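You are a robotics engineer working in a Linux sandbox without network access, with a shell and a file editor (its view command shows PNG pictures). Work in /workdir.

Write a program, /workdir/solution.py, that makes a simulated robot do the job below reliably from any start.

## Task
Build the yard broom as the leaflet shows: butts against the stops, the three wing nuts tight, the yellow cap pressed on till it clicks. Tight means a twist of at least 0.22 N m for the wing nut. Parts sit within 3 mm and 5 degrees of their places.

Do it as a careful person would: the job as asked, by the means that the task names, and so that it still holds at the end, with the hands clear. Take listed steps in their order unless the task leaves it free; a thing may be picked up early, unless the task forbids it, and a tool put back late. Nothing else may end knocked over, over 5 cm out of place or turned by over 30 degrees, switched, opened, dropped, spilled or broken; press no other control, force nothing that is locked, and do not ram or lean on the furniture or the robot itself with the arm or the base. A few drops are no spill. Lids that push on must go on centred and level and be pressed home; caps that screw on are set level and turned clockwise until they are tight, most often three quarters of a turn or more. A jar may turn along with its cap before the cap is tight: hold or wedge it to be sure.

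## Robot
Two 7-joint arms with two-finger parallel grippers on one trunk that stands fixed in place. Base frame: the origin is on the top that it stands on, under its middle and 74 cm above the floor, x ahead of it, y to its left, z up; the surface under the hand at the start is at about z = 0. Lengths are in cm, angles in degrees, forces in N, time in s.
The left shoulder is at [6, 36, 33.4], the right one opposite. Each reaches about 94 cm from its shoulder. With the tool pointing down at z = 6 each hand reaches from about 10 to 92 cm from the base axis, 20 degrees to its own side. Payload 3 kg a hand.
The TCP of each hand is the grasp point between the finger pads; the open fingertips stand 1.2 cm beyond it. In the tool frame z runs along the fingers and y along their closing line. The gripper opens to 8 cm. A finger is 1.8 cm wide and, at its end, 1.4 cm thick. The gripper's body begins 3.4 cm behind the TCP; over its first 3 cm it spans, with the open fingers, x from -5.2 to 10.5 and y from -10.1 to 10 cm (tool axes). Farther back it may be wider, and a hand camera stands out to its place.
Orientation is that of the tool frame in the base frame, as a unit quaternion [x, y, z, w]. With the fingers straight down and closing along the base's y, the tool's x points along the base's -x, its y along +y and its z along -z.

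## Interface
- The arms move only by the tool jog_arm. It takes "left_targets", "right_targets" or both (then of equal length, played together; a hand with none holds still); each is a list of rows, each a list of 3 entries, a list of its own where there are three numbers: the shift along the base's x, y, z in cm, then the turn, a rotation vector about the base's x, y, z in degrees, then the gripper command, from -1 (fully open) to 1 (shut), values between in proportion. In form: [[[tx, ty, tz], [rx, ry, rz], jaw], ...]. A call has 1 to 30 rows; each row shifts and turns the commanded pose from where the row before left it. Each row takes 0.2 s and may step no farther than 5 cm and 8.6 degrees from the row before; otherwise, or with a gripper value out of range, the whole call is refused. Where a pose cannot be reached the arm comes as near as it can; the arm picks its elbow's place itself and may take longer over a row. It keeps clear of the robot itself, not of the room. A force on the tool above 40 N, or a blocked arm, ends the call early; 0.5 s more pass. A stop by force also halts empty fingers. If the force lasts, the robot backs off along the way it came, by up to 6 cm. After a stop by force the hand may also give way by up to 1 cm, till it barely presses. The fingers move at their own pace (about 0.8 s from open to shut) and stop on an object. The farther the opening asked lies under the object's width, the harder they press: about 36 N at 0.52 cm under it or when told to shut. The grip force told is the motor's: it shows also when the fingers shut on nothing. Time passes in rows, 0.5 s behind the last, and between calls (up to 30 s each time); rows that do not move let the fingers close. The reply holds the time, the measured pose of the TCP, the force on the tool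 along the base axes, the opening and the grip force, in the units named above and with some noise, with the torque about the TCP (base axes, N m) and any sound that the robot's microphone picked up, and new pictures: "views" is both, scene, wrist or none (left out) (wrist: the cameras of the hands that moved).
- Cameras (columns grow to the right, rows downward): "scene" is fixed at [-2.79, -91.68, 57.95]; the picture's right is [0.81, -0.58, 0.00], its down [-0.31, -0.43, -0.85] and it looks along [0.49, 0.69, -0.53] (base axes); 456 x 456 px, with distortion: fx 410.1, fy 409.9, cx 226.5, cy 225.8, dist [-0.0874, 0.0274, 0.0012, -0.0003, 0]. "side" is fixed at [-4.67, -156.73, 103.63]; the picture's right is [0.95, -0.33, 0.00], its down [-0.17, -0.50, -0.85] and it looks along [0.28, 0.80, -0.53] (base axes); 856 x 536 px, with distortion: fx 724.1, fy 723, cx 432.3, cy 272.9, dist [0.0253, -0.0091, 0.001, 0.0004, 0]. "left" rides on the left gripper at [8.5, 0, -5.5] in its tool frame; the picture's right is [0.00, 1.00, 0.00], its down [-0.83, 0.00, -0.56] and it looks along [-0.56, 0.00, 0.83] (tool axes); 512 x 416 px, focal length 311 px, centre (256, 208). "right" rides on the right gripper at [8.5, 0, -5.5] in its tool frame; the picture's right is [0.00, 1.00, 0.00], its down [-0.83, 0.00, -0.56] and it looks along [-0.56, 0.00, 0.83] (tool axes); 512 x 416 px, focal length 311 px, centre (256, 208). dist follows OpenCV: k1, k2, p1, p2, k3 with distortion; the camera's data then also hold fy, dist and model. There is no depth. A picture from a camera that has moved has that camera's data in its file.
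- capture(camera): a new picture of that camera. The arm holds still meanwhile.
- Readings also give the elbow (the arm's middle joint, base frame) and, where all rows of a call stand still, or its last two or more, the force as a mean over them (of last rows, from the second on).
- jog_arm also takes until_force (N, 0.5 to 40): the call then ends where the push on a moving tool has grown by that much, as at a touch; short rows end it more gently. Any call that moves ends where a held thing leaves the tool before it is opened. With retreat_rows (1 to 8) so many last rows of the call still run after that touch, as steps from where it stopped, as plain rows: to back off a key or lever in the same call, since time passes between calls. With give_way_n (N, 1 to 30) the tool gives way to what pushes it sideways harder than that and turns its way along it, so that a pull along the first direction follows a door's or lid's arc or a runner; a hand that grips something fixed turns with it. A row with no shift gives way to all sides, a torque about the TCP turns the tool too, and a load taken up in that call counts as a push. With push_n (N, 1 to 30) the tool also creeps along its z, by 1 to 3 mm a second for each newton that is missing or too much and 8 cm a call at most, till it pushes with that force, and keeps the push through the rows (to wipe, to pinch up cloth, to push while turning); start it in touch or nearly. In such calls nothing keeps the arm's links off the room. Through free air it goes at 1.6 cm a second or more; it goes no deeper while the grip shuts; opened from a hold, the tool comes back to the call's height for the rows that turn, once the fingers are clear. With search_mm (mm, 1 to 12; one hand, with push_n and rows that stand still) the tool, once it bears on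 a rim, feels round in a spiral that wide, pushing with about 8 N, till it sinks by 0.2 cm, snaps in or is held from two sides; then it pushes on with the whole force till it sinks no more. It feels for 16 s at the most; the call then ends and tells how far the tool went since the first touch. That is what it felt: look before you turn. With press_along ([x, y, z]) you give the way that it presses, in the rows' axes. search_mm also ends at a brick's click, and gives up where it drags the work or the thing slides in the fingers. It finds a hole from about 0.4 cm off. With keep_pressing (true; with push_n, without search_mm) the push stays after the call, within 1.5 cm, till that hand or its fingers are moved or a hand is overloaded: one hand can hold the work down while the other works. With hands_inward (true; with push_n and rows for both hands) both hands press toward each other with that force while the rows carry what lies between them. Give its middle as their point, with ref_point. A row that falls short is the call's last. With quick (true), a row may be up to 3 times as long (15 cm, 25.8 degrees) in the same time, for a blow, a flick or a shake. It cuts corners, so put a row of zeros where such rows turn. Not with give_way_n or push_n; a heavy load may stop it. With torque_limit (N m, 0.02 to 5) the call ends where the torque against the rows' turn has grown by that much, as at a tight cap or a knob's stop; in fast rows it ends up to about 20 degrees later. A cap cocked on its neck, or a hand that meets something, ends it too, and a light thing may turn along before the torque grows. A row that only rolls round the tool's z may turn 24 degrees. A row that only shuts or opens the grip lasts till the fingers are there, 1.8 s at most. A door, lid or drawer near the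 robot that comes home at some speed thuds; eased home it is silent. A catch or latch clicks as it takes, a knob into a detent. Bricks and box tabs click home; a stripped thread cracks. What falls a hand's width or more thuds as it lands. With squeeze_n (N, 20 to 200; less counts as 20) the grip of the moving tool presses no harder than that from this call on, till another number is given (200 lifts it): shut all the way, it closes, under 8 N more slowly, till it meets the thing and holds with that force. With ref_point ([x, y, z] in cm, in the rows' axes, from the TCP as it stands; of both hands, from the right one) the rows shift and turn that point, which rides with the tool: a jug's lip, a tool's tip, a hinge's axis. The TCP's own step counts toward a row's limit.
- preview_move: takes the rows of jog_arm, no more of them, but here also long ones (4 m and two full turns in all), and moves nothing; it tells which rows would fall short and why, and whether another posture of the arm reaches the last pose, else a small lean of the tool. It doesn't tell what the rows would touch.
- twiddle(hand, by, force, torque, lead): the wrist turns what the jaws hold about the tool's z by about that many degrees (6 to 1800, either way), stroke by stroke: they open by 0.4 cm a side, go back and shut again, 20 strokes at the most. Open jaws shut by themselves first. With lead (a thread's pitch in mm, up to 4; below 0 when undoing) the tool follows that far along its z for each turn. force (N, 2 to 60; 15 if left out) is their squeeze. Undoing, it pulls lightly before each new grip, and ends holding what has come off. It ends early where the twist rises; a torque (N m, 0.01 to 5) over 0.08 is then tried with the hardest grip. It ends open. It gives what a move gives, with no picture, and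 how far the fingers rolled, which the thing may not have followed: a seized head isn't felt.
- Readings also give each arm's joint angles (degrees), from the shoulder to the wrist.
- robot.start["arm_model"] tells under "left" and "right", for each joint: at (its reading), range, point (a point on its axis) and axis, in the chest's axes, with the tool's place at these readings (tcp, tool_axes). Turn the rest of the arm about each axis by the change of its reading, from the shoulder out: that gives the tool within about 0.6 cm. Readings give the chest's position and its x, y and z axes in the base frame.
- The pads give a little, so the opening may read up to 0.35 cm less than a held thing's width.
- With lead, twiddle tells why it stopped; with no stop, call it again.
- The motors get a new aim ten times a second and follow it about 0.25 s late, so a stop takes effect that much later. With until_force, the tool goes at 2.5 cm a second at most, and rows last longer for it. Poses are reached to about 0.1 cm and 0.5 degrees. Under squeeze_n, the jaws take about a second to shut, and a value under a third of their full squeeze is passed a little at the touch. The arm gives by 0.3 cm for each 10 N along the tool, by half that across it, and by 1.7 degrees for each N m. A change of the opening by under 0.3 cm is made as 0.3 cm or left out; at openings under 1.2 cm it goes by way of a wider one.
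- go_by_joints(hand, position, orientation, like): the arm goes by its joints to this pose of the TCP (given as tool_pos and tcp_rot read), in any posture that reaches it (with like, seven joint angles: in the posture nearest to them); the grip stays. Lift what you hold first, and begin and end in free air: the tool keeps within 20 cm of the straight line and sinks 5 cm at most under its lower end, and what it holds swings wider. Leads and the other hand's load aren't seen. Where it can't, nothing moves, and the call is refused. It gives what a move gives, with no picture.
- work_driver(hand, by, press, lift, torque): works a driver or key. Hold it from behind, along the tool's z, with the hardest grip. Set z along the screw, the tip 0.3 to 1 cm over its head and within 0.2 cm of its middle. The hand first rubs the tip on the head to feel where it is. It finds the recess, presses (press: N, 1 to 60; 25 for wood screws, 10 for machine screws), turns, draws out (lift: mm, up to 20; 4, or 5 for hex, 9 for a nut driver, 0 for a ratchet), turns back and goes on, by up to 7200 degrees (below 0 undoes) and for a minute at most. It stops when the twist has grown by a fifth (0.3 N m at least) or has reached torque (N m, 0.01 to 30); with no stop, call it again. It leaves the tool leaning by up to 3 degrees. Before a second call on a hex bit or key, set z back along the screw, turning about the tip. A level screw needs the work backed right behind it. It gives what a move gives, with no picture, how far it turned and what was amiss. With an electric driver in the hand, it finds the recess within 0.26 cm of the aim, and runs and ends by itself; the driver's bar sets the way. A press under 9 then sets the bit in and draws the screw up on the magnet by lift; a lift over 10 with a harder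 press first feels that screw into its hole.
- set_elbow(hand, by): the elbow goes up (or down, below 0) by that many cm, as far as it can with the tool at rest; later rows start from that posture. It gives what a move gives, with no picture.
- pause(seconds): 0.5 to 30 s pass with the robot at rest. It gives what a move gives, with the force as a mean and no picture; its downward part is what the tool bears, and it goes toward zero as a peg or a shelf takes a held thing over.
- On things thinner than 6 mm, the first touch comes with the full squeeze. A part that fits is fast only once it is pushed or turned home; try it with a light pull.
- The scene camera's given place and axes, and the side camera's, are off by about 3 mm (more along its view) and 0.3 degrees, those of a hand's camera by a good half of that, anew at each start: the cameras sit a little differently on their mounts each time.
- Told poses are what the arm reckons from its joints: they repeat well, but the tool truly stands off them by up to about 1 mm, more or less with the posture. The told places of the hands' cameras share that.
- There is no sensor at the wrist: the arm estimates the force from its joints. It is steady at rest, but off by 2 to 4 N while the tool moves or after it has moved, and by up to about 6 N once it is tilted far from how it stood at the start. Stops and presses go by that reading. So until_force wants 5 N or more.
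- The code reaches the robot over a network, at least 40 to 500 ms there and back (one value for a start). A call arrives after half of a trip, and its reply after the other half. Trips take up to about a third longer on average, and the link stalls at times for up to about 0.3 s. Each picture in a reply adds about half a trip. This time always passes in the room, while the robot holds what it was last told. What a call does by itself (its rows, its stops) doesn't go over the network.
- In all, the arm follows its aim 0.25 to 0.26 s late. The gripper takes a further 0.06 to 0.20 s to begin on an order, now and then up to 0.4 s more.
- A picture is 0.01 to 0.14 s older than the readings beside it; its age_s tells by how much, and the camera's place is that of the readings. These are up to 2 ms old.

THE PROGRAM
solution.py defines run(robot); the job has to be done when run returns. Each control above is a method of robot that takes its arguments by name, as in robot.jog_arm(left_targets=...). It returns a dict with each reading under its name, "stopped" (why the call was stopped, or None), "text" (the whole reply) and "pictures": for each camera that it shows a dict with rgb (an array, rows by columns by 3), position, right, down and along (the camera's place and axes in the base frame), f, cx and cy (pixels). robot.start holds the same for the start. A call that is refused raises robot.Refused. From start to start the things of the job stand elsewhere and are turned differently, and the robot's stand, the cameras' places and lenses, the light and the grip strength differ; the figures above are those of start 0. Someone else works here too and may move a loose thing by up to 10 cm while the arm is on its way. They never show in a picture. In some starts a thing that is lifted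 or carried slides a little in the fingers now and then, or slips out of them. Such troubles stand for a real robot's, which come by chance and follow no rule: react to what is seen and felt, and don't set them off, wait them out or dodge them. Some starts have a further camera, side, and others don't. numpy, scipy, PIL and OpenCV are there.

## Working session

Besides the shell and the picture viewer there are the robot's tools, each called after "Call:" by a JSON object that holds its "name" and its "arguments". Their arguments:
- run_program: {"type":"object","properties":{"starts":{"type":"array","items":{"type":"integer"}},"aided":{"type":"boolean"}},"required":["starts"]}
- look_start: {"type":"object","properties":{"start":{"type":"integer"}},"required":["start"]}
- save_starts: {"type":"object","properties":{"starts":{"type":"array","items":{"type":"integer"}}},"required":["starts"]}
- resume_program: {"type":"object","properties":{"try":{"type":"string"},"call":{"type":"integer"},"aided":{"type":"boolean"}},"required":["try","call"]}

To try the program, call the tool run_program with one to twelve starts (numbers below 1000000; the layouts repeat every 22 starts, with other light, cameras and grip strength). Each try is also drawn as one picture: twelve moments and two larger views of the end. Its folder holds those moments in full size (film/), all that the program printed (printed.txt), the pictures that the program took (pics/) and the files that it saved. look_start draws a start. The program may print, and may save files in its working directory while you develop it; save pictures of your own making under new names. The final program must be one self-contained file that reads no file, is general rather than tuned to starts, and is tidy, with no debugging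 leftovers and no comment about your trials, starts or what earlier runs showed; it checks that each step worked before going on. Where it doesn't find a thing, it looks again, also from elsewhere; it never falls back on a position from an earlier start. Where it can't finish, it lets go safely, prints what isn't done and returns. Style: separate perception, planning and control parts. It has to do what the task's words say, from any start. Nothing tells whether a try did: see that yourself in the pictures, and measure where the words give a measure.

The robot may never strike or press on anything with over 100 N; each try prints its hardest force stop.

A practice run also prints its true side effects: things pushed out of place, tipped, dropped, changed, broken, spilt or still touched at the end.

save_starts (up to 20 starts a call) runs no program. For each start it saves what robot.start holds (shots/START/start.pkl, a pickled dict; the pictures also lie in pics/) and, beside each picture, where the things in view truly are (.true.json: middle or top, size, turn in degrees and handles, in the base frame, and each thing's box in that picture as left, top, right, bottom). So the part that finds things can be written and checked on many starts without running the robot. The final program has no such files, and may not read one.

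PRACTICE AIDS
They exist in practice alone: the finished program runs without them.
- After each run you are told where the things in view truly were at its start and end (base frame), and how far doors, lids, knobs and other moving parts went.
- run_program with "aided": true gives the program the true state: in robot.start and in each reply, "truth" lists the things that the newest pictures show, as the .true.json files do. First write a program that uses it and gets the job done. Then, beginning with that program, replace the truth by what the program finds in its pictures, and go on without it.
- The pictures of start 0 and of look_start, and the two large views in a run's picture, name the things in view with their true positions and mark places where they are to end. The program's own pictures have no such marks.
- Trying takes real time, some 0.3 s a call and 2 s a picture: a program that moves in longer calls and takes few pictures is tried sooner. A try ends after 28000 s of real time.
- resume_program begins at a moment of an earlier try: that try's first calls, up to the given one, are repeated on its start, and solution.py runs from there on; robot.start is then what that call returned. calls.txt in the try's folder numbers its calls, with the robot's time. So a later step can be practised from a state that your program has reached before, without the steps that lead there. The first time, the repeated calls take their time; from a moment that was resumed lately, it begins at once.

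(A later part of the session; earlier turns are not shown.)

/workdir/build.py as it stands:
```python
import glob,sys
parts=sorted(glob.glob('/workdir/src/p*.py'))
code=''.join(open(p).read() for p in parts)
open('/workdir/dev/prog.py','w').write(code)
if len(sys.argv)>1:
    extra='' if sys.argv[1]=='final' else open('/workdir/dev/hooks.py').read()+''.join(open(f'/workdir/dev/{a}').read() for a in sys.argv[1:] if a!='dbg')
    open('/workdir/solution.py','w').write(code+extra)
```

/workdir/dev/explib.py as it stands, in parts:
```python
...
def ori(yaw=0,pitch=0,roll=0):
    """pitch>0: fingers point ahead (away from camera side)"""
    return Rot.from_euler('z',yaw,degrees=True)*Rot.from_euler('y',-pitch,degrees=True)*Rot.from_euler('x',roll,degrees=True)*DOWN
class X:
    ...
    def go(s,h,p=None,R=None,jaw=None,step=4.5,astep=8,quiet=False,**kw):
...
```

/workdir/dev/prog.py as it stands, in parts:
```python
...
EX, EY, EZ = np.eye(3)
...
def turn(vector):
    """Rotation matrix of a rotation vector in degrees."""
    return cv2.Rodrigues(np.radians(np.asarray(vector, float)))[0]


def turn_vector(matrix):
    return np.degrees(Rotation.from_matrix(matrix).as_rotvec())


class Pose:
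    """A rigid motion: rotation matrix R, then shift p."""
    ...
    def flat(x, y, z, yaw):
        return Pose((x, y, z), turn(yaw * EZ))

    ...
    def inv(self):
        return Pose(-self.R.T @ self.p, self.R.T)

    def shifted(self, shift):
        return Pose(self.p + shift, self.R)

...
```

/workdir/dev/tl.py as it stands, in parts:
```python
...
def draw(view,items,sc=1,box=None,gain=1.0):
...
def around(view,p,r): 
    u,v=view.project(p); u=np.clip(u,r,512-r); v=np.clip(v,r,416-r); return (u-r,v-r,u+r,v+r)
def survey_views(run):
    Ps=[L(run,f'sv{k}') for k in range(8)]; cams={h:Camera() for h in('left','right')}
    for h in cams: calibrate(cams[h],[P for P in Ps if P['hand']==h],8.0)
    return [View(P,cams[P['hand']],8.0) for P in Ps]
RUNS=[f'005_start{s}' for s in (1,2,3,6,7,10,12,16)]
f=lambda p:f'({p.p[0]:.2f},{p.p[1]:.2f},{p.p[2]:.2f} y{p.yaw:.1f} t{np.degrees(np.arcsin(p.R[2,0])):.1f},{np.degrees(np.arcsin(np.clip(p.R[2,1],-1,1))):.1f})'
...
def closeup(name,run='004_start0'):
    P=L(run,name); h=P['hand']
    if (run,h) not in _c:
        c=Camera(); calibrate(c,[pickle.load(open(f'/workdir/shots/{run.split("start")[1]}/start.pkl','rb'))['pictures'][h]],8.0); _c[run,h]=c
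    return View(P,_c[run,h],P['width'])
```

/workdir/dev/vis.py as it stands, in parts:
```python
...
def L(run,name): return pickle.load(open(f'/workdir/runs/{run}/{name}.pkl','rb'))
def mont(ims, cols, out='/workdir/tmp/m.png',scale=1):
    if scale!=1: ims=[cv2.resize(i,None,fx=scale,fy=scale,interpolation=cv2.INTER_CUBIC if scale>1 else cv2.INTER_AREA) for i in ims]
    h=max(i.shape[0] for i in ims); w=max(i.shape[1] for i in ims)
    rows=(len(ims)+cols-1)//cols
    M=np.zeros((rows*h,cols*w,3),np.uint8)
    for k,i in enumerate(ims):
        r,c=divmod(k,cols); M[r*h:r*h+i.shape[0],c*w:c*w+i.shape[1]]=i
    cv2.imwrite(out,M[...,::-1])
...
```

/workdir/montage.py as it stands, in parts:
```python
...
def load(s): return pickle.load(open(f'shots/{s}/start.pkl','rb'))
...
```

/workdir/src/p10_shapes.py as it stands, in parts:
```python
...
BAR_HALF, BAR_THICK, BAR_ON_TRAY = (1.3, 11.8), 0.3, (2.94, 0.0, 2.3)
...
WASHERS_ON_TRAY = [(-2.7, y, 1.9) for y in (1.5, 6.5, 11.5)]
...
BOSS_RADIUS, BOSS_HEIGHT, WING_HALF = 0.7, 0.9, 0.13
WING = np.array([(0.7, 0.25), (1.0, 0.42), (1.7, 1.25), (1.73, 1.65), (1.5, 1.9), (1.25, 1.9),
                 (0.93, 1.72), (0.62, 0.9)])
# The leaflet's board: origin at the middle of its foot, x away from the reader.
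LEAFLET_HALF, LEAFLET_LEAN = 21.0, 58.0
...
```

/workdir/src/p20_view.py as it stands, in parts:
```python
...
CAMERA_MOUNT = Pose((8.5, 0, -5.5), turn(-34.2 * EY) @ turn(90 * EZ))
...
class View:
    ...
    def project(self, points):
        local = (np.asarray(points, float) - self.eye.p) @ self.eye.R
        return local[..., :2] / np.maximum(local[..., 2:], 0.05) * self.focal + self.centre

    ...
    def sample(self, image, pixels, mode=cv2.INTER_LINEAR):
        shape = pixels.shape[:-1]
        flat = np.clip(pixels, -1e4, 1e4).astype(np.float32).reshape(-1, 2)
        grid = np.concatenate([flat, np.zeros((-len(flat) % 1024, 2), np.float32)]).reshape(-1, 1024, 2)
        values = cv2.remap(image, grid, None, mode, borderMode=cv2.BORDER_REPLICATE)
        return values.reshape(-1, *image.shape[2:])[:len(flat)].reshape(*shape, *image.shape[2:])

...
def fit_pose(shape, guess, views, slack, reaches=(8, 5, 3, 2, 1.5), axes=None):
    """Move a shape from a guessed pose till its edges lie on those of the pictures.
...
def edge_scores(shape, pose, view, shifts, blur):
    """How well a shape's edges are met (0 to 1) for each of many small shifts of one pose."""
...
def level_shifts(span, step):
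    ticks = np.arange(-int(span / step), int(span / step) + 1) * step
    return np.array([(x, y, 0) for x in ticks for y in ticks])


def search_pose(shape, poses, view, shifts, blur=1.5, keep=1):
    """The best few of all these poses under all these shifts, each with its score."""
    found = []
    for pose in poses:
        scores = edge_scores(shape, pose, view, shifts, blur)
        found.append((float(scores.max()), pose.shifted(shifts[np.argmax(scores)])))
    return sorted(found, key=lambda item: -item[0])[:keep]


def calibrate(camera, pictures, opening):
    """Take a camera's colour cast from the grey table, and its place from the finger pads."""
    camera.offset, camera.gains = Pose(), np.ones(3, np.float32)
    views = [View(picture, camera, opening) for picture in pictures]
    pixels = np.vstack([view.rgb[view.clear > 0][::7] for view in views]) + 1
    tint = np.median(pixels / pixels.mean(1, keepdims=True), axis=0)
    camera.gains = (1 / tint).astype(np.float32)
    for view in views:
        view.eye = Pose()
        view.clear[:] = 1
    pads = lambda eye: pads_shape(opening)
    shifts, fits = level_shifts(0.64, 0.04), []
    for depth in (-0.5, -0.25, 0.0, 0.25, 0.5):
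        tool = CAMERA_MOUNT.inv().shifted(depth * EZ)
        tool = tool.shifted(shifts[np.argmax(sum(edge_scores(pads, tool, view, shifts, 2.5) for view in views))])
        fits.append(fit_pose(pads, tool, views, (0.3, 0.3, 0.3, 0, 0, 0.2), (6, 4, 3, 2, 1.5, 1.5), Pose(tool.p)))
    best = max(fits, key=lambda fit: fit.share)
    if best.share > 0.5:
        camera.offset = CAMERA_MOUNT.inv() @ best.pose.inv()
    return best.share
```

View /workdir/tmp/m.png

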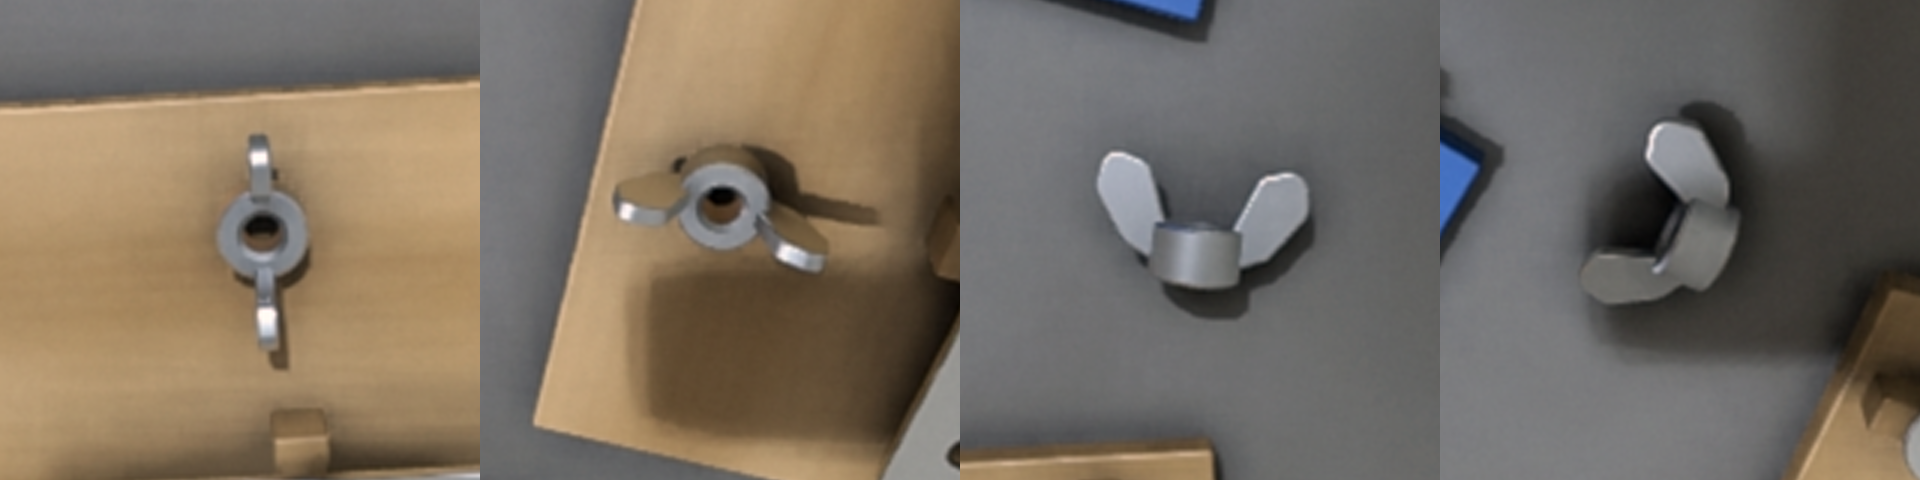

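```bash
cd /workdir && python3 - <<'E'
s=open('src/p20_view.py').read()
old=s[s.index("def search_pose("):s.index("def calibrate(")]
new='''def search_pose(shape, poses, views, shifts, blur=1.5, keep=1):
    """The best few of all these poses under all these shifts."""
    found = []
    for pose in poses:
        scores = sum(edge_scores(shape, pose, view, shifts, blur) for view in views)
        found.append((scores.max(), pose.shifted(shifts[np.argmax(scores)])))
    return [pose for _, pose in sorted(found, key=lambda item: -item[0])[:keep]]


def best_fit(shape, guesses, views, slack, **options):
    return max((fit_pose(shape, guess, views, slack, **options) for guess in guesses), key=lambda fit: fit.share)


'''
s=s.replace(old,new)
s=s.replace('''        tool = CAMERA_MOUNT.inv().shifted(depth * EZ)
        tool = tool.shifted(shifts[np.argmax(sum(edge_scores(pads, tool, view, shifts, 2.5) for view in views))])
''','''        tool, = search_pose(pads, [CAMERA_MOUNT.inv().shifted(depth * EZ)], views, shifts, 2.5)
''')
open('src/p20_view.py','w').write(s)
E
cat > tmp/e.py <<'E'
import sys; sys.path.insert(0,'/workdir/dev')
from tl import *
def lying_nut(middle,yaw,roll):
    return Pose(middle,turn(yaw*EZ)@turn(90*EY)@turn((90+roll)*EZ))@Pose(-0.95*EZ)
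def fit_nut(point,floor,views):
    up=[Pose.flat(point[0],point[1],floor,y) for y in range(0,180,15)]
    ly=[lying_nut((point[0],point[1],floor+.7),y,r) for y in range(0,360,15) for r in(-16,0,16)]
    sh=level_shifts(1.0,0.08)
    a=best_fit(nut_shape,search_pose(nut_shape,up,views,sh,1.5,2),views,(.2,.2,.02,0,0,6),reaches=(4,3,2,1.5))
    b=best_fit(nut_shape,search_pose(nut_shape,ly,views,sh,1.5,3),views,(.2,.03,.2,2,6,8),reaches=(4,3,2,1.5))
    return a,b
ims=[]
for ns,pt,fl in ((('nutup','nutup2'),(52.2,-4),.8),(('nutly','nutly2'),(45.2,17.2),0)):
    V=[closeup(n) for n in ns]
    for vs in ([V[0]],[V[1]],V):
        t=time.time(); a,b=fit_nut(pt,fl,vs); print(ns,f(a.pose),a[1:],f(b.pose),b[1:],time.time()-t)
    p=max(a,b,key=lambda x:x.share).pose
    for v in V: ims.append(draw(v,[(nut_shape,p)],5,around(v,p((0,0,1)),48)))
mont(ims,4)
E
python3 build.py; python3 tmp/e.py
```

```text
('nutup', 'nutup2') (52.15,-3.39,0.80 y3.1 t0.0,0.0) (0.7821782178217822, 101) (51.67,-2.87,1.53 y44.8 t15.9,74.1) (0.3870967741935484, 62) 0.42693495750427246
('nutup', 'nutup2') (52.15,-3.40,0.80 y3.1 t0.0,0.0) (0.7857142857142857, 98) (51.79,-3.16,1.50 y32.1 t-0.8,89.2) (0.5161290322580645, 62) 0.4716207981109619
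('nutup', 'nutup2') (52.15,-3.39,0.80 y3.2 t0.0,0.0) (0.8090452261306532, 199) (51.68,-2.82,1.54 y40.3 t17.3,72.7) (0.4552238805970149, 134) 0.8818085193634033
('nutly', 'nutly2') (45.79,17.50,-0.00 y153.9 t0.0,0.0) (0.34951456310679613, 103) (45.97,17.17,0.67 y-93.3 t-12.0,78.0) (0.6451612903225806, 62) 0.41768550872802734
('nutly', 'nutly2') (44.60,17.27,-0.00 y59.1 t0.0,0.0) (0.33663366336633666, 101) (45.99,17.06,0.70 y-95.4 t0.7,89.1) (0.7258064516129032, 62) 0.45951247215270996
('nutly', 'nutly2') (45.65,17.03,0.00 y86.5 t0.0,0.0) (0.271356783919598, 199) (45.97,17.03,0.70 y-99.3 t0.8,89.0) (0.6290322580645161, 124) 0.8643770217895508
```

View /workdir/tmp/m.png

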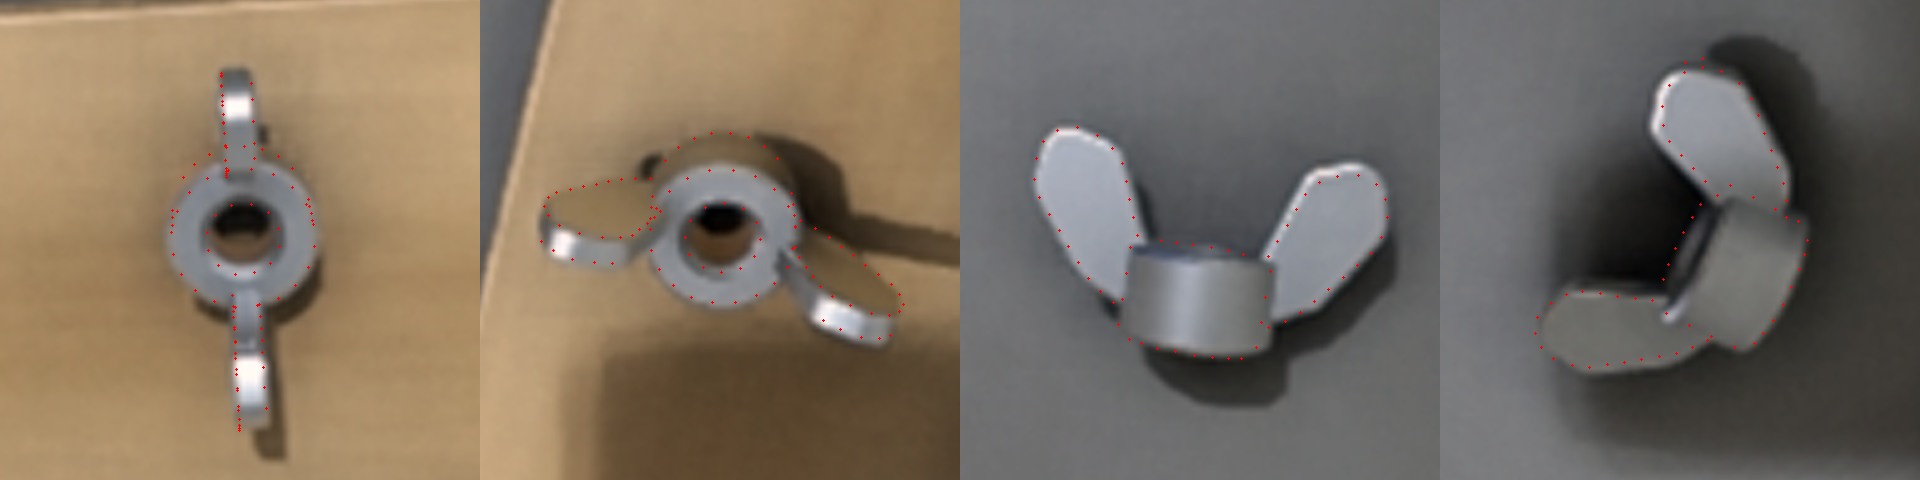

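```bash
cd /workdir && cat >> tmp/e.py <<'E'
r=fit_pose(nut_shape,p,V,(.2,.2,.2,8,8,8),reaches=(3,2,2,1.5,1.5)); print(f(r.pose),r[1:],r.pose.R)
p=r.pose; ims=[]
for v in V:
    e=p.inv()(v.eye.p); y=np.copysign(.13,e[1])
    xs=np.arange(-2.2,2.2,.006); zs=np.arange(2.3,-.3,-.006)
    P=np.stack(np.meshgrid(xs,[y],zs),-1)[0].transpose(1,0,2)
    im=np.clip(v.sample(v.rgb,v.project(p(P)),cv2.INTER_CUBIC)*1.3,0,255).astype(np.uint8).copy()
    for x in np.arange(-2,2.1,.25):
        for z in np.arange(0,2.1,.25): cv2.circle(im,(int((x+2.2)/.006),int((2.3-z)/.006)),2 if (x%1==0 and z%1==0) else 1,(0,255,0),-1)
    for s in(1,-1): cv2.polylines(im,[np.int32(np.c_[(s*WING[:,0]+2.2)/.006,(2.3-WING[:,1])/.006])],False,(255,0,0))
    ims.append(im)
mont(ims,2)
E
python3 tmp/e.py | tail -4
```

```text
('nutly', 'nutly2') (45.65,17.03,0.00 y86.5 t0.0,0.0) (0.271356783919598, 199) (45.97,17.03,0.70 y-99.3 t0.8,89.0) (0.6290322580645161, 124) 1.167649269104004
(45.94,17.10,0.95 y-97.1 t0.1,87.6) (0.7364341085271318, 129) [[-0.124 -0.042 -0.991]
 [-0.992  0.008  0.124]
 [ 0.003  0.999 -0.043]]
```

View /workdir/tmp/m.png

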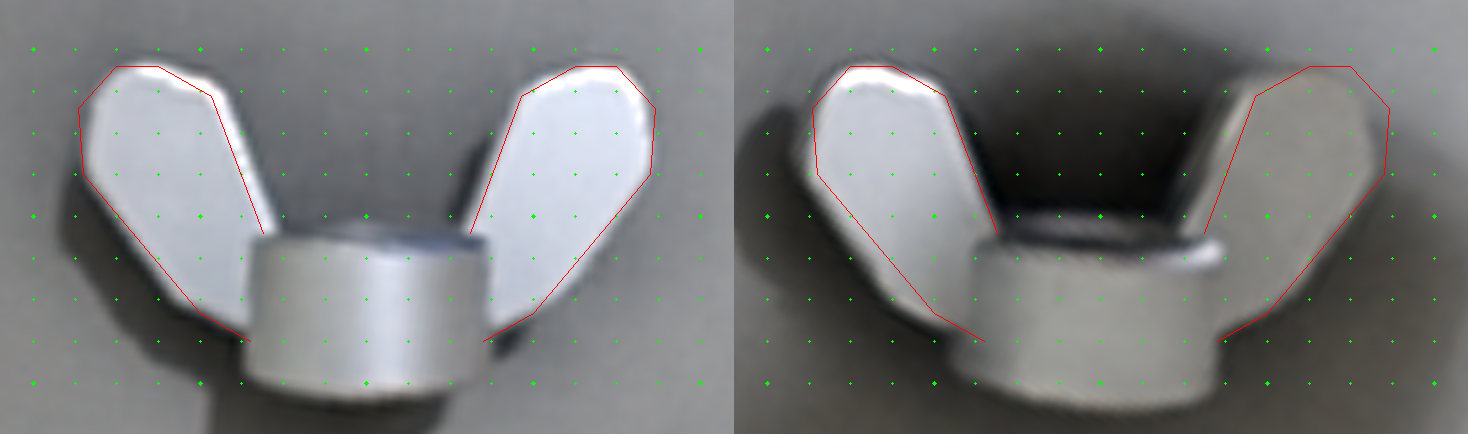

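```bash
cd /workdir && python3 - <<'E'
s=open('src/p10_shapes.py').read()
a=s.index("WING = np.array"); b=s.index("# The leaflet's board")
s=s[:a]+'''WING = np.array([(0.7, 0.3), (1.12, 0.5), (1.7, 1.3), (1.65, 1.7), (1.45, 1.9), (1.2, 1.88), (0.87, 1.74),
                 (0.56, 0.9)])
'''+s[b:]
open('src/p10_shapes.py','w').write(s)
E
python3 build.py; cat > tmp/e.py <<'E'
import sys; sys.path.insert(0,'/workdir/dev')
from tl import *
for n in ('nutup','nutly2','chan','cover','handle1','washers','groove','butts'):
    P=L('004_start0',n); v=closeup(n); print(n,P['position'],P['along'],'d',v.tool.p-P['tool_p'],turn_vector(v.tool.R@P['tool_R'].T))
for run in RUNS[:5]:
    print(run,*[np.round(v.tool.p-L(run,f'sv{k}')['tool_p'],2) for k,v in enumerate(survey_views(run)) if k%2==0])
free=(.5,.5,.3,.3,.3,2)
ims=[]
def t(n,shape,g,slack=free):
    v=closeup(n); r=fit_pose(shape,g,[v],slack); print(n,f(r.pose),r[1:],'dz',(v.tool.p-L('004_start0',n)['tool_p']).round(2)); return v,r.pose
sh=Pose.flat(31.6,7.3,0,165)
for n in('shell0','shell50','shell-50','shell-100','shellF','shellG','shellT-15','shellT70','chan','groove'): v,p=t(n,shell_shape,sh); 
v,p=t('shell0',shell_shape,sh); ims.append(draw(v,[(shell_shape,p)],1))
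for n in('cover','cover2'): v,p=t(n,cover_shape,Pose.flat(64.5,36.4,0,19))
ims.append(draw(v,[(cover_shape,p)],1))
for n in('handle','handle1','handle2'): v,p=t(n,handle_shape,Pose.flat(22,-13.5,1.2,0),(.5,.5,.3,3,.3,2)); ims.append(draw(v,[(handle_shape,p)],1))
v,p=t('tray',bar_shape,Pose.flat(57.2,4.3,2.3,3)); ims.append(draw(v,[(bar_shape,p),(tray_shape,p@Pose(BAR_ON_TRAY).inv())]+[(washer_shape,p@Pose(BAR_ON_TRAY).inv()@Pose(w)) for w in WASHERS_ON_TRAY],1))
mont(ims,3)
E
python3 tmp/e.py
```

```text
nutup [47.72 -3.84 16.09] [ 0.409  0.001 -0.912] d [ 0.05   0.108 -0.029] [0.003 0.068 0.133]
nutly2 [42.8  23.62 14.29] [ 0.195 -0.529 -0.826] d [0.08  0.108 0.003] [0.013 0.057 0.004]
chan [22.1   9.94 16.28] [ 0.394 -0.107 -0.913] d [0.072 0.1   0.006] [-0.012  0.025  0.166]
cover [61.33 36.49 27.73] [ 0.242 -0.002 -0.97 ] d [ 0.039  0.102 -0.006] [0.04  0.022 0.082]
handle1 [ 25.04 -17.09  17.66] [-0.     0.331 -0.944] d [ 0.039 -0.019 -0.02 ] [-0.022  0.039  0.127]
washers [47.02 10.61 16.14] [ 0.41   0.    -0.912] d [ 0.074  0.118 -0.034] [0.078 0.029 0.157]
groove [31.56 15.41 16.24] [ 0.395 -0.107 -0.912] d [0.038 0.104 0.004] [-0.049 -0.028  0.151]
butts [ 34.02 -27.98  16.9 ] [ 0.242 -0.002 -0.97 ] d [-0.007 -0.055 -0.043] [0.035 0.018 0.081]
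005_start1 [ 0.02 -0.01 -0.07] [ 0.02  0.03 -0.06] [-0.09 -0.11 -0.03] [-0.11 -0.1   0.02]
005_start2 [ 0.01 -0.04 -0.04] [ 0.02 -0.04 -0.01] [ 0.1   0.06 -0.01] [0.13 0.07 0.02]
005_start3 [ 0.    0.04 -0.01] [ 0.    0.06 -0.04] [-0.17 -0.04 -0.02] [-0.16 -0.05  0.01]
005_start6 [-0.01  0.04 -0.05] [-0.04  0.02 -0.03] [-0.01 -0.17  0.12] [-0.05 -0.21 -0.  ]
005_start7 [ 0.05 -0.    0.02] [ 0.03 -0.04 -0.04] [0.05 0.14 0.02] [0.08 0.11 0.04]
shell0 (31.69,7.43,0.13 y165.4 t-0.0,-0.0) (0.9183673469387755, 245) dz [0.09 0.11 0.02]
shell50 (31.68,7.40,0.07 y165.4 t0.0,-0.0) (0.9387755102040817, 245) dz [ 0.08  0.12 -0.  ]
shell-50 (31.69,7.39,0.12 y165.5 t-0.0,-0.1) (0.9469387755102041, 245) dz [0.08 0.1  0.01]
shell-100 (31.73,7.38,0.13 y165.5 t0.0,-0.1) (0.9428571428571428, 245) dz [0.08 0.1  0.  ]
shellF (31.69,7.34,0.10 y165.5 t0.1,0.1) (0.9551020408163265, 245) dz [ 0.06  0.06 -0.  ]
shellG (31.71,7.38,0.10 y165.4 t0.1,-0.0) (0.9523809523809523, 231) dz [ 0.09  0.08 -0.02]
shellT-15 (31.72,7.40,0.07 y165.4 t0.0,0.1) (0.9428571428571428, 245) dz [ 0.08  0.09 -0.  ]
shellT70 (31.68,7.41,0.10 y165.4 t0.0,0.0) (0.9306122448979591, 245) dz [0.05 0.12 0.  ]
chan (31.68,7.41,0.08 y165.4 t-0.0,-0.0) (0.9629629629629629, 189) dz [0.07 0.1  0.01]
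groove (31.68,7.40,0.08 y165.4 t-0.0,0.0) (0.8872180451127819, 133) dz [0.04 0.1  0.  ]
shell0 (31.69,7.43,0.13 y165.4 t-0.0,-0.0) (0.9183673469387755, 245) dz [0.09 0.11 0.02]
cover (64.64,36.54,0.17 y18.8 t0.1,-0.0) (1.0, 147) dz [ 0.04  0.1  -0.01]
cover2 (64.56,36.55,0.20 y18.8 t0.2,0.0) (0.9727891156462585, 147) dz [0.09 0.12 0.02]
handle (21.89,-13.56,0.98 y0.2 t-0.1,-0.2) (0.9487179487179487, 156) dz [ 0.   -0.02 -0.02]
handle1 (22.01,-13.48,1.08 y-0.2 t-0.0,1.1) (0.9456521739130435, 92) dz [ 0.04 -0.02 -0.02]
handle2 (22.09,-13.50,0.94 y0.6 t0.0,0.8) (0.7432432432432432, 148) dz [ 0.02  0.01 -0.02]
tray (57.30,4.35,2.32 y3.1 t0.1,0.0) (1.0, 180) dz [ 0.02  0.05 -0.03]
```

View /workdir/tmp/m.png

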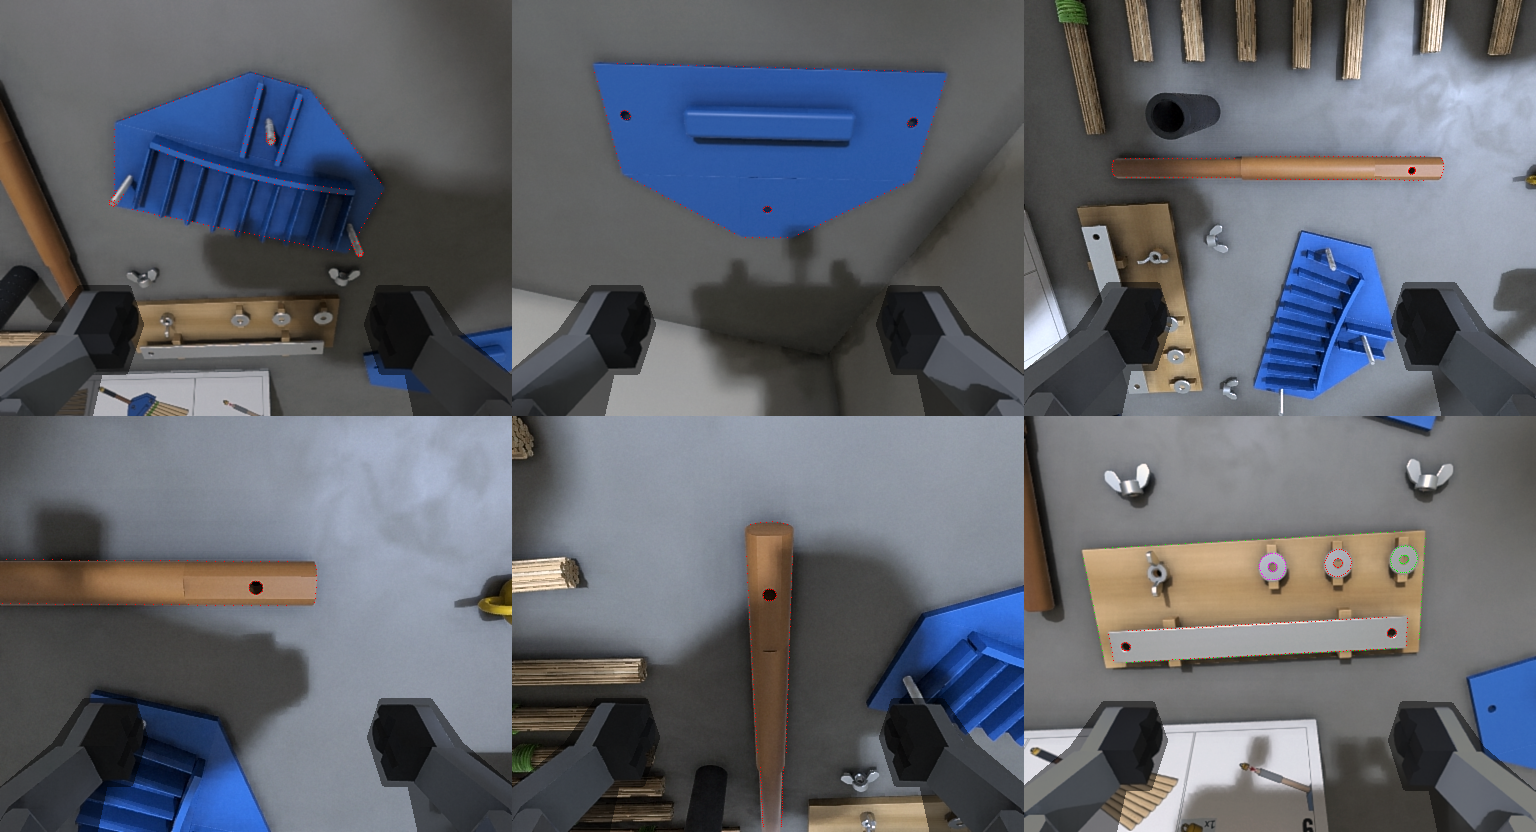

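```bash
cd /workdir && cat > solution.py <<'E'
import sys,re; sys.path.insert(0,'/workdir/dev')
from explib import *
def run(robot):
    sys.stdout=open('log.txt','w')
    x=X(robot)
    x.go('right',[45,-45,40])
    x.go('left',[46,46,20])
    def pv(h,rows):
        r=robot.preview_move(**{h+'_targets':rows}); return r.get(h+' hand would fall short'), r
    p0=np.array([46,46,20.]); base=np.array([6,36,0.]); u=np.array([np.cos(.4),np.sin(.4),0])
    for z in (5,12,22):
      for yaw in (-150,-120,-90,-60,-30,0,23,60,90,120):
        a=base+36*u+[0,0,z]
        rows=[[list(a-p0),[0,0,yaw],-1]]+[[list(-u),[0,0,0],-1]]*22
        t,r=pv('left',rows)
        print('z',z,'yaw',yaw,str(t)[:260] if yaw in(0,) else [37-int(k) for k in re.findall(r'\d+',str(t))[:1]],str(t)[-90:])
    print(r['text'])
    r=robot.jog_arm(left_targets=[[[0,0,0],[0,0,0],-1]],views='wrist'); print(r['text'],list(r['pictures']))
    x.go('left',base+30*u+[0,0,12])
    for rr in (26,24,22,20,18):
        r=x.go('left',base+rr*u+[0,0,12]); print(r['left_joint angles'],r['left_elbow'])
    x.go('left',base+22*u+[0,0,12])
    for yaw in (90,0,-90,-150,0):
        r=x.go('left',R=ori(yaw)); print(yaw,r['left_joint angles'],r['left_elbow'])
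    x.go('left',[40,66,40])
    x.go('right',[45,10,20],ori(60))
    p0=np.array([45,10,20.])
    for y in (20,28,36):
      for yaw in (0,45,90,135,180):
        a=np.array([36,y,6.])
        rows=[[list(a-p0),[0,0,yaw-60],-1]]+[[[-1,0,0],[0,0,0],-1]]*22
        t,r=pv('right',rows); print('right y',y,'yaw',yaw,[37-int(k) for k in re.findall(r'\d+',str(t))[:1]],str(t)[:200])
    sys.stdout.flush()
E
```

```text
(no output)
```

Call:
{"name": "run_program", "arguments": {"starts": [3]}}

```text
start 3: the program ran to its end; ended at 37 s after 62 calls; force stops 0; side effects: none; picture: runs/007_start3/film.png
truly, at the start (base frame, cm): grooved broom shell middle [26.3, 39.4, 2.4], turned -166.0 degrees; broom bundle middle [16.8, -5.7, 1.2], turned -91.0 degrees; broom bundle middle [25.8, -10.7, 1.2], turned -92.0 degrees; broom bundle middle [31.6, -11.0, 1.2], turned -90.0 degrees; broom bundle middle [36.4, -11.0, 1.2], turned -90.0 degrees; broom bundle middle [41.2, -11.0, 1.2], turned -90.0 degrees; broom bundle middle [46.0, -11.0, 1.2], turned -90.0 degrees; broom bundle middle [50.8, -11.0, 1.2], turned -90.0 degrees; broom bundle middle [56.6, -11.6, 1.2], turned -94.0 degrees; broom handle middle [27.1, 18.2, 1.2], turned 180.0 degrees; handle grip middle [63.1, -1.9, 5.5], turned -137.0 degrees; clamp bar middle [52.8, 38.0, 2.2], turned 8.0 degrees; broom head cover middle [55.3, 66.3, 1.1], turned 121.0 degrees; washer middle [45.7, 48.6, 1.8], turned 98.0 degrees; washer middle [46.4, 43.7, 1.8], turned 98.0 degrees; washer middle [47.0, 38.7, 1.8], turned 98.0 degrees
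truly, at the end (base frame, cm): grooved broom shell middle [26.3, 39.4, 2.4], turned -166.0 degrees; broom bundle middle [16.8, -5.7, 1.2], turned -91.0 degrees; broom bundle middle [25.8, -10.7, 1.2], turned -92.0 degrees; broom bundle middle [31.6, -11.0, 1.2], turned -90.0 degrees; broom bundle middle [36.4, -11.0, 1.2], turned -90.0 degrees; broom bundle middle [41.2, -11.0, 1.2], turned -90.0 degrees; broom bundle middle [46.0, -11.0, 1.2], turned -90.0 degrees; broom bundle middle [50.8, -11.0, 1.2], turned -90.0 degrees; broom bundle middle [56.6, -11.6, 1.2], turned -94.0 degrees; broom handle middle [27.1, 18.2, 1.2], turned 180.0 degrees; handle grip middle [63.1, -1.9, 5.5], turned -137.0 degrees; clamp bar middle [52.8, 38.0, 2.2], turned 8.0 degrees; broom head cover middle [55.3, 66.3, 1.1], turned 121.0 degrees; washer middle [45.7, 48.6, 1.8], turned 98.0 degrees; washer middle [46.4, 43.7, 1.8], turned 98.0 degrees; washer middle [47.0, 38.7, 1.8], turned 98.0 degrees
```

```bash
cd /workdir && cut -c1-330 runs/007_start3/log.txt
```

```text
3.9 right [ 45. -45.  40.] err [ 0.03  0.05 -0.04] [0.   0.   0.11] F [0.0, 0.0, -1.0] w 8.0 0.0  
5.3 left [46. 46. 20.] err [ 0.04 -0.01 -0.01] [0.   0.23 0.  ] F [-1.5, -0.1, -0.2] w 8.0 0.1  
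z 5 yaw -150 [21]  from here; it does with the tool turned by [-7.0, 13.0, 0.0] degrees about the base axes)
z 5 yaw -120 [21]  from here; it does with the tool turned by [-13.0, 8.0, 0.0] degrees about the base axes)
z 5 yaw -90 [21] ulder); short by 0.9 cm and 0.0 degrees; no clear posture reaches the last pose from here)
z 5 yaw -60 [21] ulder); short by 0.9 cm and 0.0 degrees; no clear posture reaches the last pose from here)
z 5 yaw -30 [21] ulder); short by 0.9 cm and 0.0 degrees; no clear posture reaches the last pose from here)
z 5 yaw 0 row 16, 18, 19, 20, 21, 22, 23 (row 16: joint 4 at its end (1 is at the shoulder); short by 0.9 cm and 0.0 degrees; no clear posture reaches the last pose from here) ulder); short by 0.9 cm and 0.0 degrees; no clear posture reaches the last pose from here)
z 5 yaw 23 [21] ulder); short by 0.9 cm and 0.0 degrees; no clear posture reaches the last pose from here)
z 5 yaw 60 [19]  from here; it does with the tool turned by [-8.0, 29.0, 0.0] degrees about the base axes)
z 5 yaw 90 [19] ulder); short by 1.0 cm and 0.0 degrees; no clear posture reaches the last pose from here)
z 5 yaw 120 [19] ulder); short by 1.0 cm and 0.0 degrees; no clear posture reaches the last pose from here)
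z 12 yaw -150 [27] e from here; it does with the tool turned by [13.0, 7.0, 0.0] degrees about the base axes)
z 12 yaw -120 [25] e from here; it does with the tool turned by [8.0, 13.0, 0.0] degrees about the base axes)
z 12 yaw -90 [25] ulder); short by 0.9 cm and 0.0 degrees; no clear posture reaches the last pose from here)
z 12 yaw -60 [25] ulder); short by 0.9 cm and 0.0 degrees; no clear posture reaches the last pose from here)
z 12 yaw -30 [25] ulder); short by 0.9 cm and 0.0 degrees; no clear posture reaches the last pose from here)
z 12 yaw 0 row 12, 13, 14, 15, 16, 17, 18, 19, 20, 21, 22, 23 (row 12: joint 4 at its end (1 is at the shoulder); short by 0.9 cm and 0.0 degrees; no clear posture reaches the last pose from here) ulder); short by 0.9 cm and 0.0 degrees; no clear posture reaches the last pose from here)
z 12 yaw 23 [25] from here; it does with the tool turned by [-12.0, 28.0, 0.0] degrees about the base axes)
z 12 yaw 60 [25]  from here; it does with the tool turned by [-13.0, 8.0, 0.0] degrees about the base axes)
z 12 yaw 90 [25] ulder); short by 0.9 cm and 0.0 degrees; no clear posture reaches the last pose from here)
z 12 yaw 120 [25] ulder); short by 0.9 cm and 0.0 degrees; no clear posture reaches the last pose from here)
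z 22 yaw -150 [24] from here; it does with the tool turned by [-15.0, 26.0, 0.0] degrees about the base axes)
z 22 yaw -120 [24] from here; it does with the tool turned by [-26.0, 15.0, 0.0] degrees about the base axes)
z 22 yaw -90 [24] from here; it does with the tool turned by [-21.0, 21.0, 0.0] degrees about the base axes)
z 22 yaw -60 [23] ulder); short by 1.2 cm and 0.0 degrees; no clear posture reaches the last pose from here)
z 22 yaw -30 [23] ulder); short by 1.2 cm and 0.0 degrees; no clear posture reaches the last pose from here)
z 22 yaw 0 row 14, 15, 16, 17, 18, 19, 20, 21, 22, 23 (row 14: joint 4 at its end (1 is at the shoulder); short by 1.2 cm and 0.0 degrees; no clear posture reaches the last pose from here; it does with the tool turned by [-21.0, 21.0, 0.0] degrees about the base axes) from here; it does with the tool turned by [-21.0, 21.0, 0.0]
z 22 yaw 23 [23] ulder); short by 1.2 cm and 0.0 degrees; no clear posture reaches the last pose from here)
z 22 yaw 60 [23] ulder); short by 1.2 cm and 0.0 degrees; no clear posture reaches the last pose from here)
z 22 yaw 90 [23] ulder); short by 1.2 cm and 0.0 degrees; no clear posture reaches the last pose from here)
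z 22 yaw 120 [23] ulder); short by 0.6 cm and 0.0 degrees; no clear posture reaches the last pose from here)
left hand would fall short: row 14, 15, 16, 17, 18, 19, 20, 21, 22, 23 (row 14: joint 2, 4 at its end (1 is at the shoulder); short by 0.6 cm and 0.0 degrees; no clear posture reaches the last pose from here)
clock: 7.4
left_tool_pos: [45.99, 46.0, 19.96]
left_tcp_rot: [0.0, 1.0, 0.0, -0.001]
left_wrist_force: [-2.4, 0.3, -0.7]
left_mean force: [-2.3, 0.22, -0.69]
left_moment: [0.09, -0.19, 0.01]
left_width: 8.0
left_grip_force: 0.0
left_joint angles: [16.7, -12.1, -31.9, 152.5, -10.3, 38.4, -6.5]
left_elbow: [7.51, 40.09, 65.8]
right_tool_pos: [45.02, -44.94, 39.96]
right_tcp_rot: [0.0, 1.0, 0.0, 0.0]
right_wrist_force: [-0.4, -0.2, -0.5]
right_mean force: [-0.48, -0.22, -0.45]
right_moment: [0.07, 0.15, -0.1]
right_width: 8.0
right_grip_force: 0.1
right_joint angles: [9.4, -30.2, -19.0, 136.8, -9.9, 72.2, -4.1]
right_elbow: [-2.58, -40.08, 64.59]
left joints allow a turn about the tool's z of: [240.0, -130.0]
chest position: [-0.01, 0.02, 33.42]
chest axes: [[1.0, 0.0, 0.0], [0.0, 1.0, 0.0], [0.0, 0.0, 1.0]] ['left']
8.8 left [33.63 47.68 12.  ] err [-0.03 -0.   -0.05] [ 0.   -0.23  0.  ] F [-0.2, -1.4, 0.4] w 8.0 0.1  
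9.9 left [29.95 46.12 12.  ] err [ 1.84  0.76 -0.02] [-0.    0.   -0.11] F [-0.4, -0.9, -1.3] w 8.0 0.1  
[23.6, -28.1, -64.0, 173.6, -54.4, 31.4, 12.5] [-1.7, 47.49, 63.01]
10.7 left [28.11 45.35 12.  ] err [ 3.7   1.54 -0.01] [-0.    0.   -0.11] F [-0.5, -0.9, -1.2] w 8.0 0.1  
[23.6, -28.1, -64.0, 173.6, -54.3, 31.4, 12.4] [-1.7, 47.49, 63.01]
11.4 left [26.26 44.57 12.  ] err [ 5.55  2.31 -0.01] [-0.    0.   -0.11] F [-0.5, -1.0, -1.3] w 8.0 0.0  
[23.6, -28.1, -64.0, 173.6, -54.3, 31.4, 12.4] [-1.7, 47.49, 63.01]
12.2 left [24.42 43.79 12.  ] err [ 7.39  3.09 -0.01] [-0.    0.   -0.11] F [-0.5, -1.0, -1.3] w 8.0 0.1  
[23.6, -28.1, -64.0, 173.6, -54.3, 31.4, 12.4] [-1.7, 47.49, 63.01]
12.9 left [22.58 43.01 12.  ] err [ 9.23  3.87 -0.01] [-0.    0.   -0.11] F [-0.5, -0.9, -1.3] w 8.0 0.1  
[23.6, -28.1, -64.0, 173.6, -54.3, 31.4, 12.4] [-1.7, 47.49, 63.01]
13.7 left [26.26 44.57 12.  ] err [ 9.21  3.91 -0.03] [-0.11  0.11 -0.11] F [-1.9, -0.7, 0.1] w 8.0 0.0  
16.7 left [26.26 44.57 12.  ] err [ 9.23  3.92 -0.04] [0.   0.16 0.16] F [-1.3, -2.2, -2.5] w 8.0 0.1  
90 [19.8, -14.5, -51.3, 169.1, -30.2, 23.0, 87.8] [5.4, 43.0, 65.29]
19.6 left [26.26 44.57 12.  ] err [ 9.17  3.88 -0.04] [ 0.    0.11 -0.34] F [0.2, -1.7, -0.1] w 8.0 0.0  
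0 [34.5, -21.6, -70.2, 167.5, -46.9, 28.4, 8.7] [2.91, 47.49, 63.79]
22.6 left [26.26 44.57 12.  ] err [ 9.17  3.9  -0.07] [-0.08  0.08 -0.08] F [0.2, -1.8, -0.2] w 8.0 0.0  
-90 [42.8, -34.4, -81.8, 165.3, -62.6, 38.9, -71.0] [-0.79, 53.39, 60.2]
24.7 left [26.26 44.57 12.  ] err [ 9.18  3.88 -0.04] [-0.14  0.08 -0.09] F [-1.0, -0.6, -1.9] w 8.0 0.0  
-150 [42.7, -34.2, -81.5, 165.4, -62.2, 38.8, -131.1] [-0.79, 53.3, 60.2]
29.1 left [26.26 44.57 12.  ] err [ 9.18  3.9  -0.05] [ 0.    0.   -0.11] F [-0.6, -3.1, -2.1] w 8.0 0.0  
0 [22.8, -15.5, -55.2, 169.0, -33.3, 23.6, -0.5] [4.98, 43.8, 65.09]
32.3 left [40. 66. 40.] err [9.19 3.98 0.  ] [ 0.    0.   -0.23] F [-1.5, -3.2, -0.3] w 8.0 0.0  
36.4 right [45. 10. 20.] err [ 0.07 -0.08 -0.06] [ 0.06 -0.1   0.  ] F [-0.1, -0.3, -0.7] w 8.0 0.1  
right y 20 yaw 0 [15] row 22, 23 (row 22: the arm would meet the robot's body; short by 1.0 cm and 0.0 degrees; no clear posture reaches the last pose from here; it does with the tool turned by [0.0, 30.0, 0.0] degrees abo
right y 20 yaw 45 [18] row 19, 20, 21, 22, 23 (row 19: the arm would meet the robot's body; short by 1.0 cm and 0.0 degrees; no clear posture reaches the last pose from here; it does with the tool turned by [21.0, 21.0, 0.0
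right y 20 yaw 90 [] None
right y 20 yaw 135 [] None
right y 20 yaw 180 [15] row 22, 23 (row 22: the arm would meet the robot's body; short by 1.3 cm and 0.0 degrees; no clear posture reaches the last pose from here; it does with the tool turned by [30.0, 0.0, 0.0] degrees abo
right y 28 yaw 0 [24] row 13, 14, 15, 16, 17, 18, 19, 20, 21, 22, 23 (row 13: the arm would meet the robot's body; short by 0.8 cm and 0.0 degrees; no clear posture reaches the last pose from here)
right y 28 yaw 45 [23] row 14, 15, 16, 17, 18, 19, 20, 21, 22, 23 (row 14: the arm would meet the robot's body; short by 1.2 cm and 0.0 degrees; no clear posture reaches the last pose from here)
right y 28 yaw 90 [23] row 14, 15, 16, 17, 18, 19, 20, 21, 22, 23 (row 14: the arm would meet the robot's body; short by 1.0 cm and 0.0 degrees; no clear posture reaches the last pose from here)
right y 28 yaw 135 [19] row 18, 19, 20, 21, 22, 23 (row 18: the arm would meet the robot's body; short by 0.6 cm and 0.0 degrees; no clear posture reaches the last pose from here)
right y 28 yaw 180 [19] row 18, 19, 20, 21, 22, 23 (row 18: the arm would meet the robot's body; short by 0.4 cm and 0.0 degrees; no clear posture reaches the last pose from here)
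right y 36 yaw 0 [26] row 11, 12, 13, 14, 15, 16, 17, 18, 19, 20, 21, 22, 23 (row 11: the arm would meet the robot's body; short by 1.0 cm and 0.0 degrees; no clear posture reaches the last pose from here)
right y 36 yaw 45 [22] row 15, 16, 17, 18, 19, 20, 21, 22, 23 (row 15: the arm would meet the other arm; short by 0.9 cm and 0.0 degrees; no clear posture reaches the last pose from here)
right y 36 yaw 90 [26] row 11, 12, 13, 14, 15, 16, 17, 18, 19, 20, 21, 22, 23 (row 11: the arm would meet the robot's body; short by 0.5 cm and 0.0 degrees; no clear posture reaches the last pose from here)
right y 36 yaw 135 [22] row 15, 16, 17, 18, 19, 20, 21, 22, 23 (row 15: the arm would meet the robot's body; short by 0.8 cm and 0.0 degrees; no clear posture reaches the last pose from here)
right y 36 yaw 180 [21] row 16, 17, 18, 19, 20, 21, 22, 23 (row 16: the arm would meet the robot's body; short by 0.4 cm and 0.0 degrees; no clear posture reaches the last pose from here)
```

```bash
cd /workdir
python3 -c "
import pickle
s=pickle.load(open('shots/0/start.pkl','rb'))
for h in('left','right'):
    m=s['arm_model'][h]; print(h,{k:(v if k!='joints' else '') for k,v in m.items()})
    for j in m['joints']: print('  ',j)
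print([k for k in s])
"; cat runs/005_start1/solution.py
```

```text
left {'at': [21.58, 11.19, 4.06, 110.67, -0.93, 58.15, 26.06], 'range': [[-164.0, 164.0], [-99.0, 99.0], [-164.0, 164.0], [6.0, 174.0], [-164.0, 164.0], [-33.0, 179.0], [-209.0, 119.0]], 'point': [[6.0, 36.0, 0.0], [6.0, 36.0, 0.0], [11.7, 33.74, 31.0], [18.99, 30.23, 29.41], [52.27, 14.11, 16.16], [52.27, 14.11, 16.16], [60.18, 10.25, 5.46]], 'axis': [[0.0, 0.0, -1.0], [0.3679, 0.9299, 0.0], [-0.1805, 0.0714, -0.981], [0.4315, 0.902, -0.0137], [-0.7633, 0.3732, 0.5274], [0.4393, 0.8984, 0.0001], [-0.0003, 0.0, 1.0]], 'slides': [False, False, False, False, False, False, False], 'tcp': [60.18, 10.25, -4.54], 'tool_axes': [[-1.0, 0.0, -0.0003], [0.0, 1.0, 0.0], [0.0003, 0.0, -1.0]]}
import sys; sys.path.insert(0,'/workdir/dev')
from explib import *
def run(robot):
    sys.stdout=open('log.txt','w',buffering=1)
    x=X(robot)
    yl=x.st['left'][0][1]; yr=x.st['right'][0][1]
    x.go('left',[50,max(yl,25),36],ori(0,0))
    x.go('right',[58,yr-6,36],ori(0,-25)); x.shot('right','sv0')
    x.go('right',[30,yr-6,36],ori(0,-30)); x.shot('right','sv1')
    x.go('left',[40,max(yl+5,36),36],ori(0,-10))
    x.go('right',[30,yr+16,36],ori(0,-30)); x.shot('right','sv2')
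    x.go('right',[58,yr+16,36],ori(0,-25)); x.shot('right','sv3')
    x.go('right',[45,min(yr,-25),36],ori(0,-10))
    x.go('left',[60,yl-6,36],ori(0,-25)); x.shot('left','sv4')
    x.go('left',[32,yl-6,36],ori(0,-30)); x.shot('left','sv5')
    x.go('left',[36,yl+10,36],ori(0,-30,12)); x.shot('left','sv6')
    x.go('left',[62,yl+10,36],ori(0,-25,12)); x.shot('left','sv7')
    sys.stdout=sys.__stdout__Traceback (most recent call last):
  File "<string>", line 6, in <module>
    for j in m['joints']: print('  ',j)
             ~^^^^^^^^^^
KeyError: 'joints'
```

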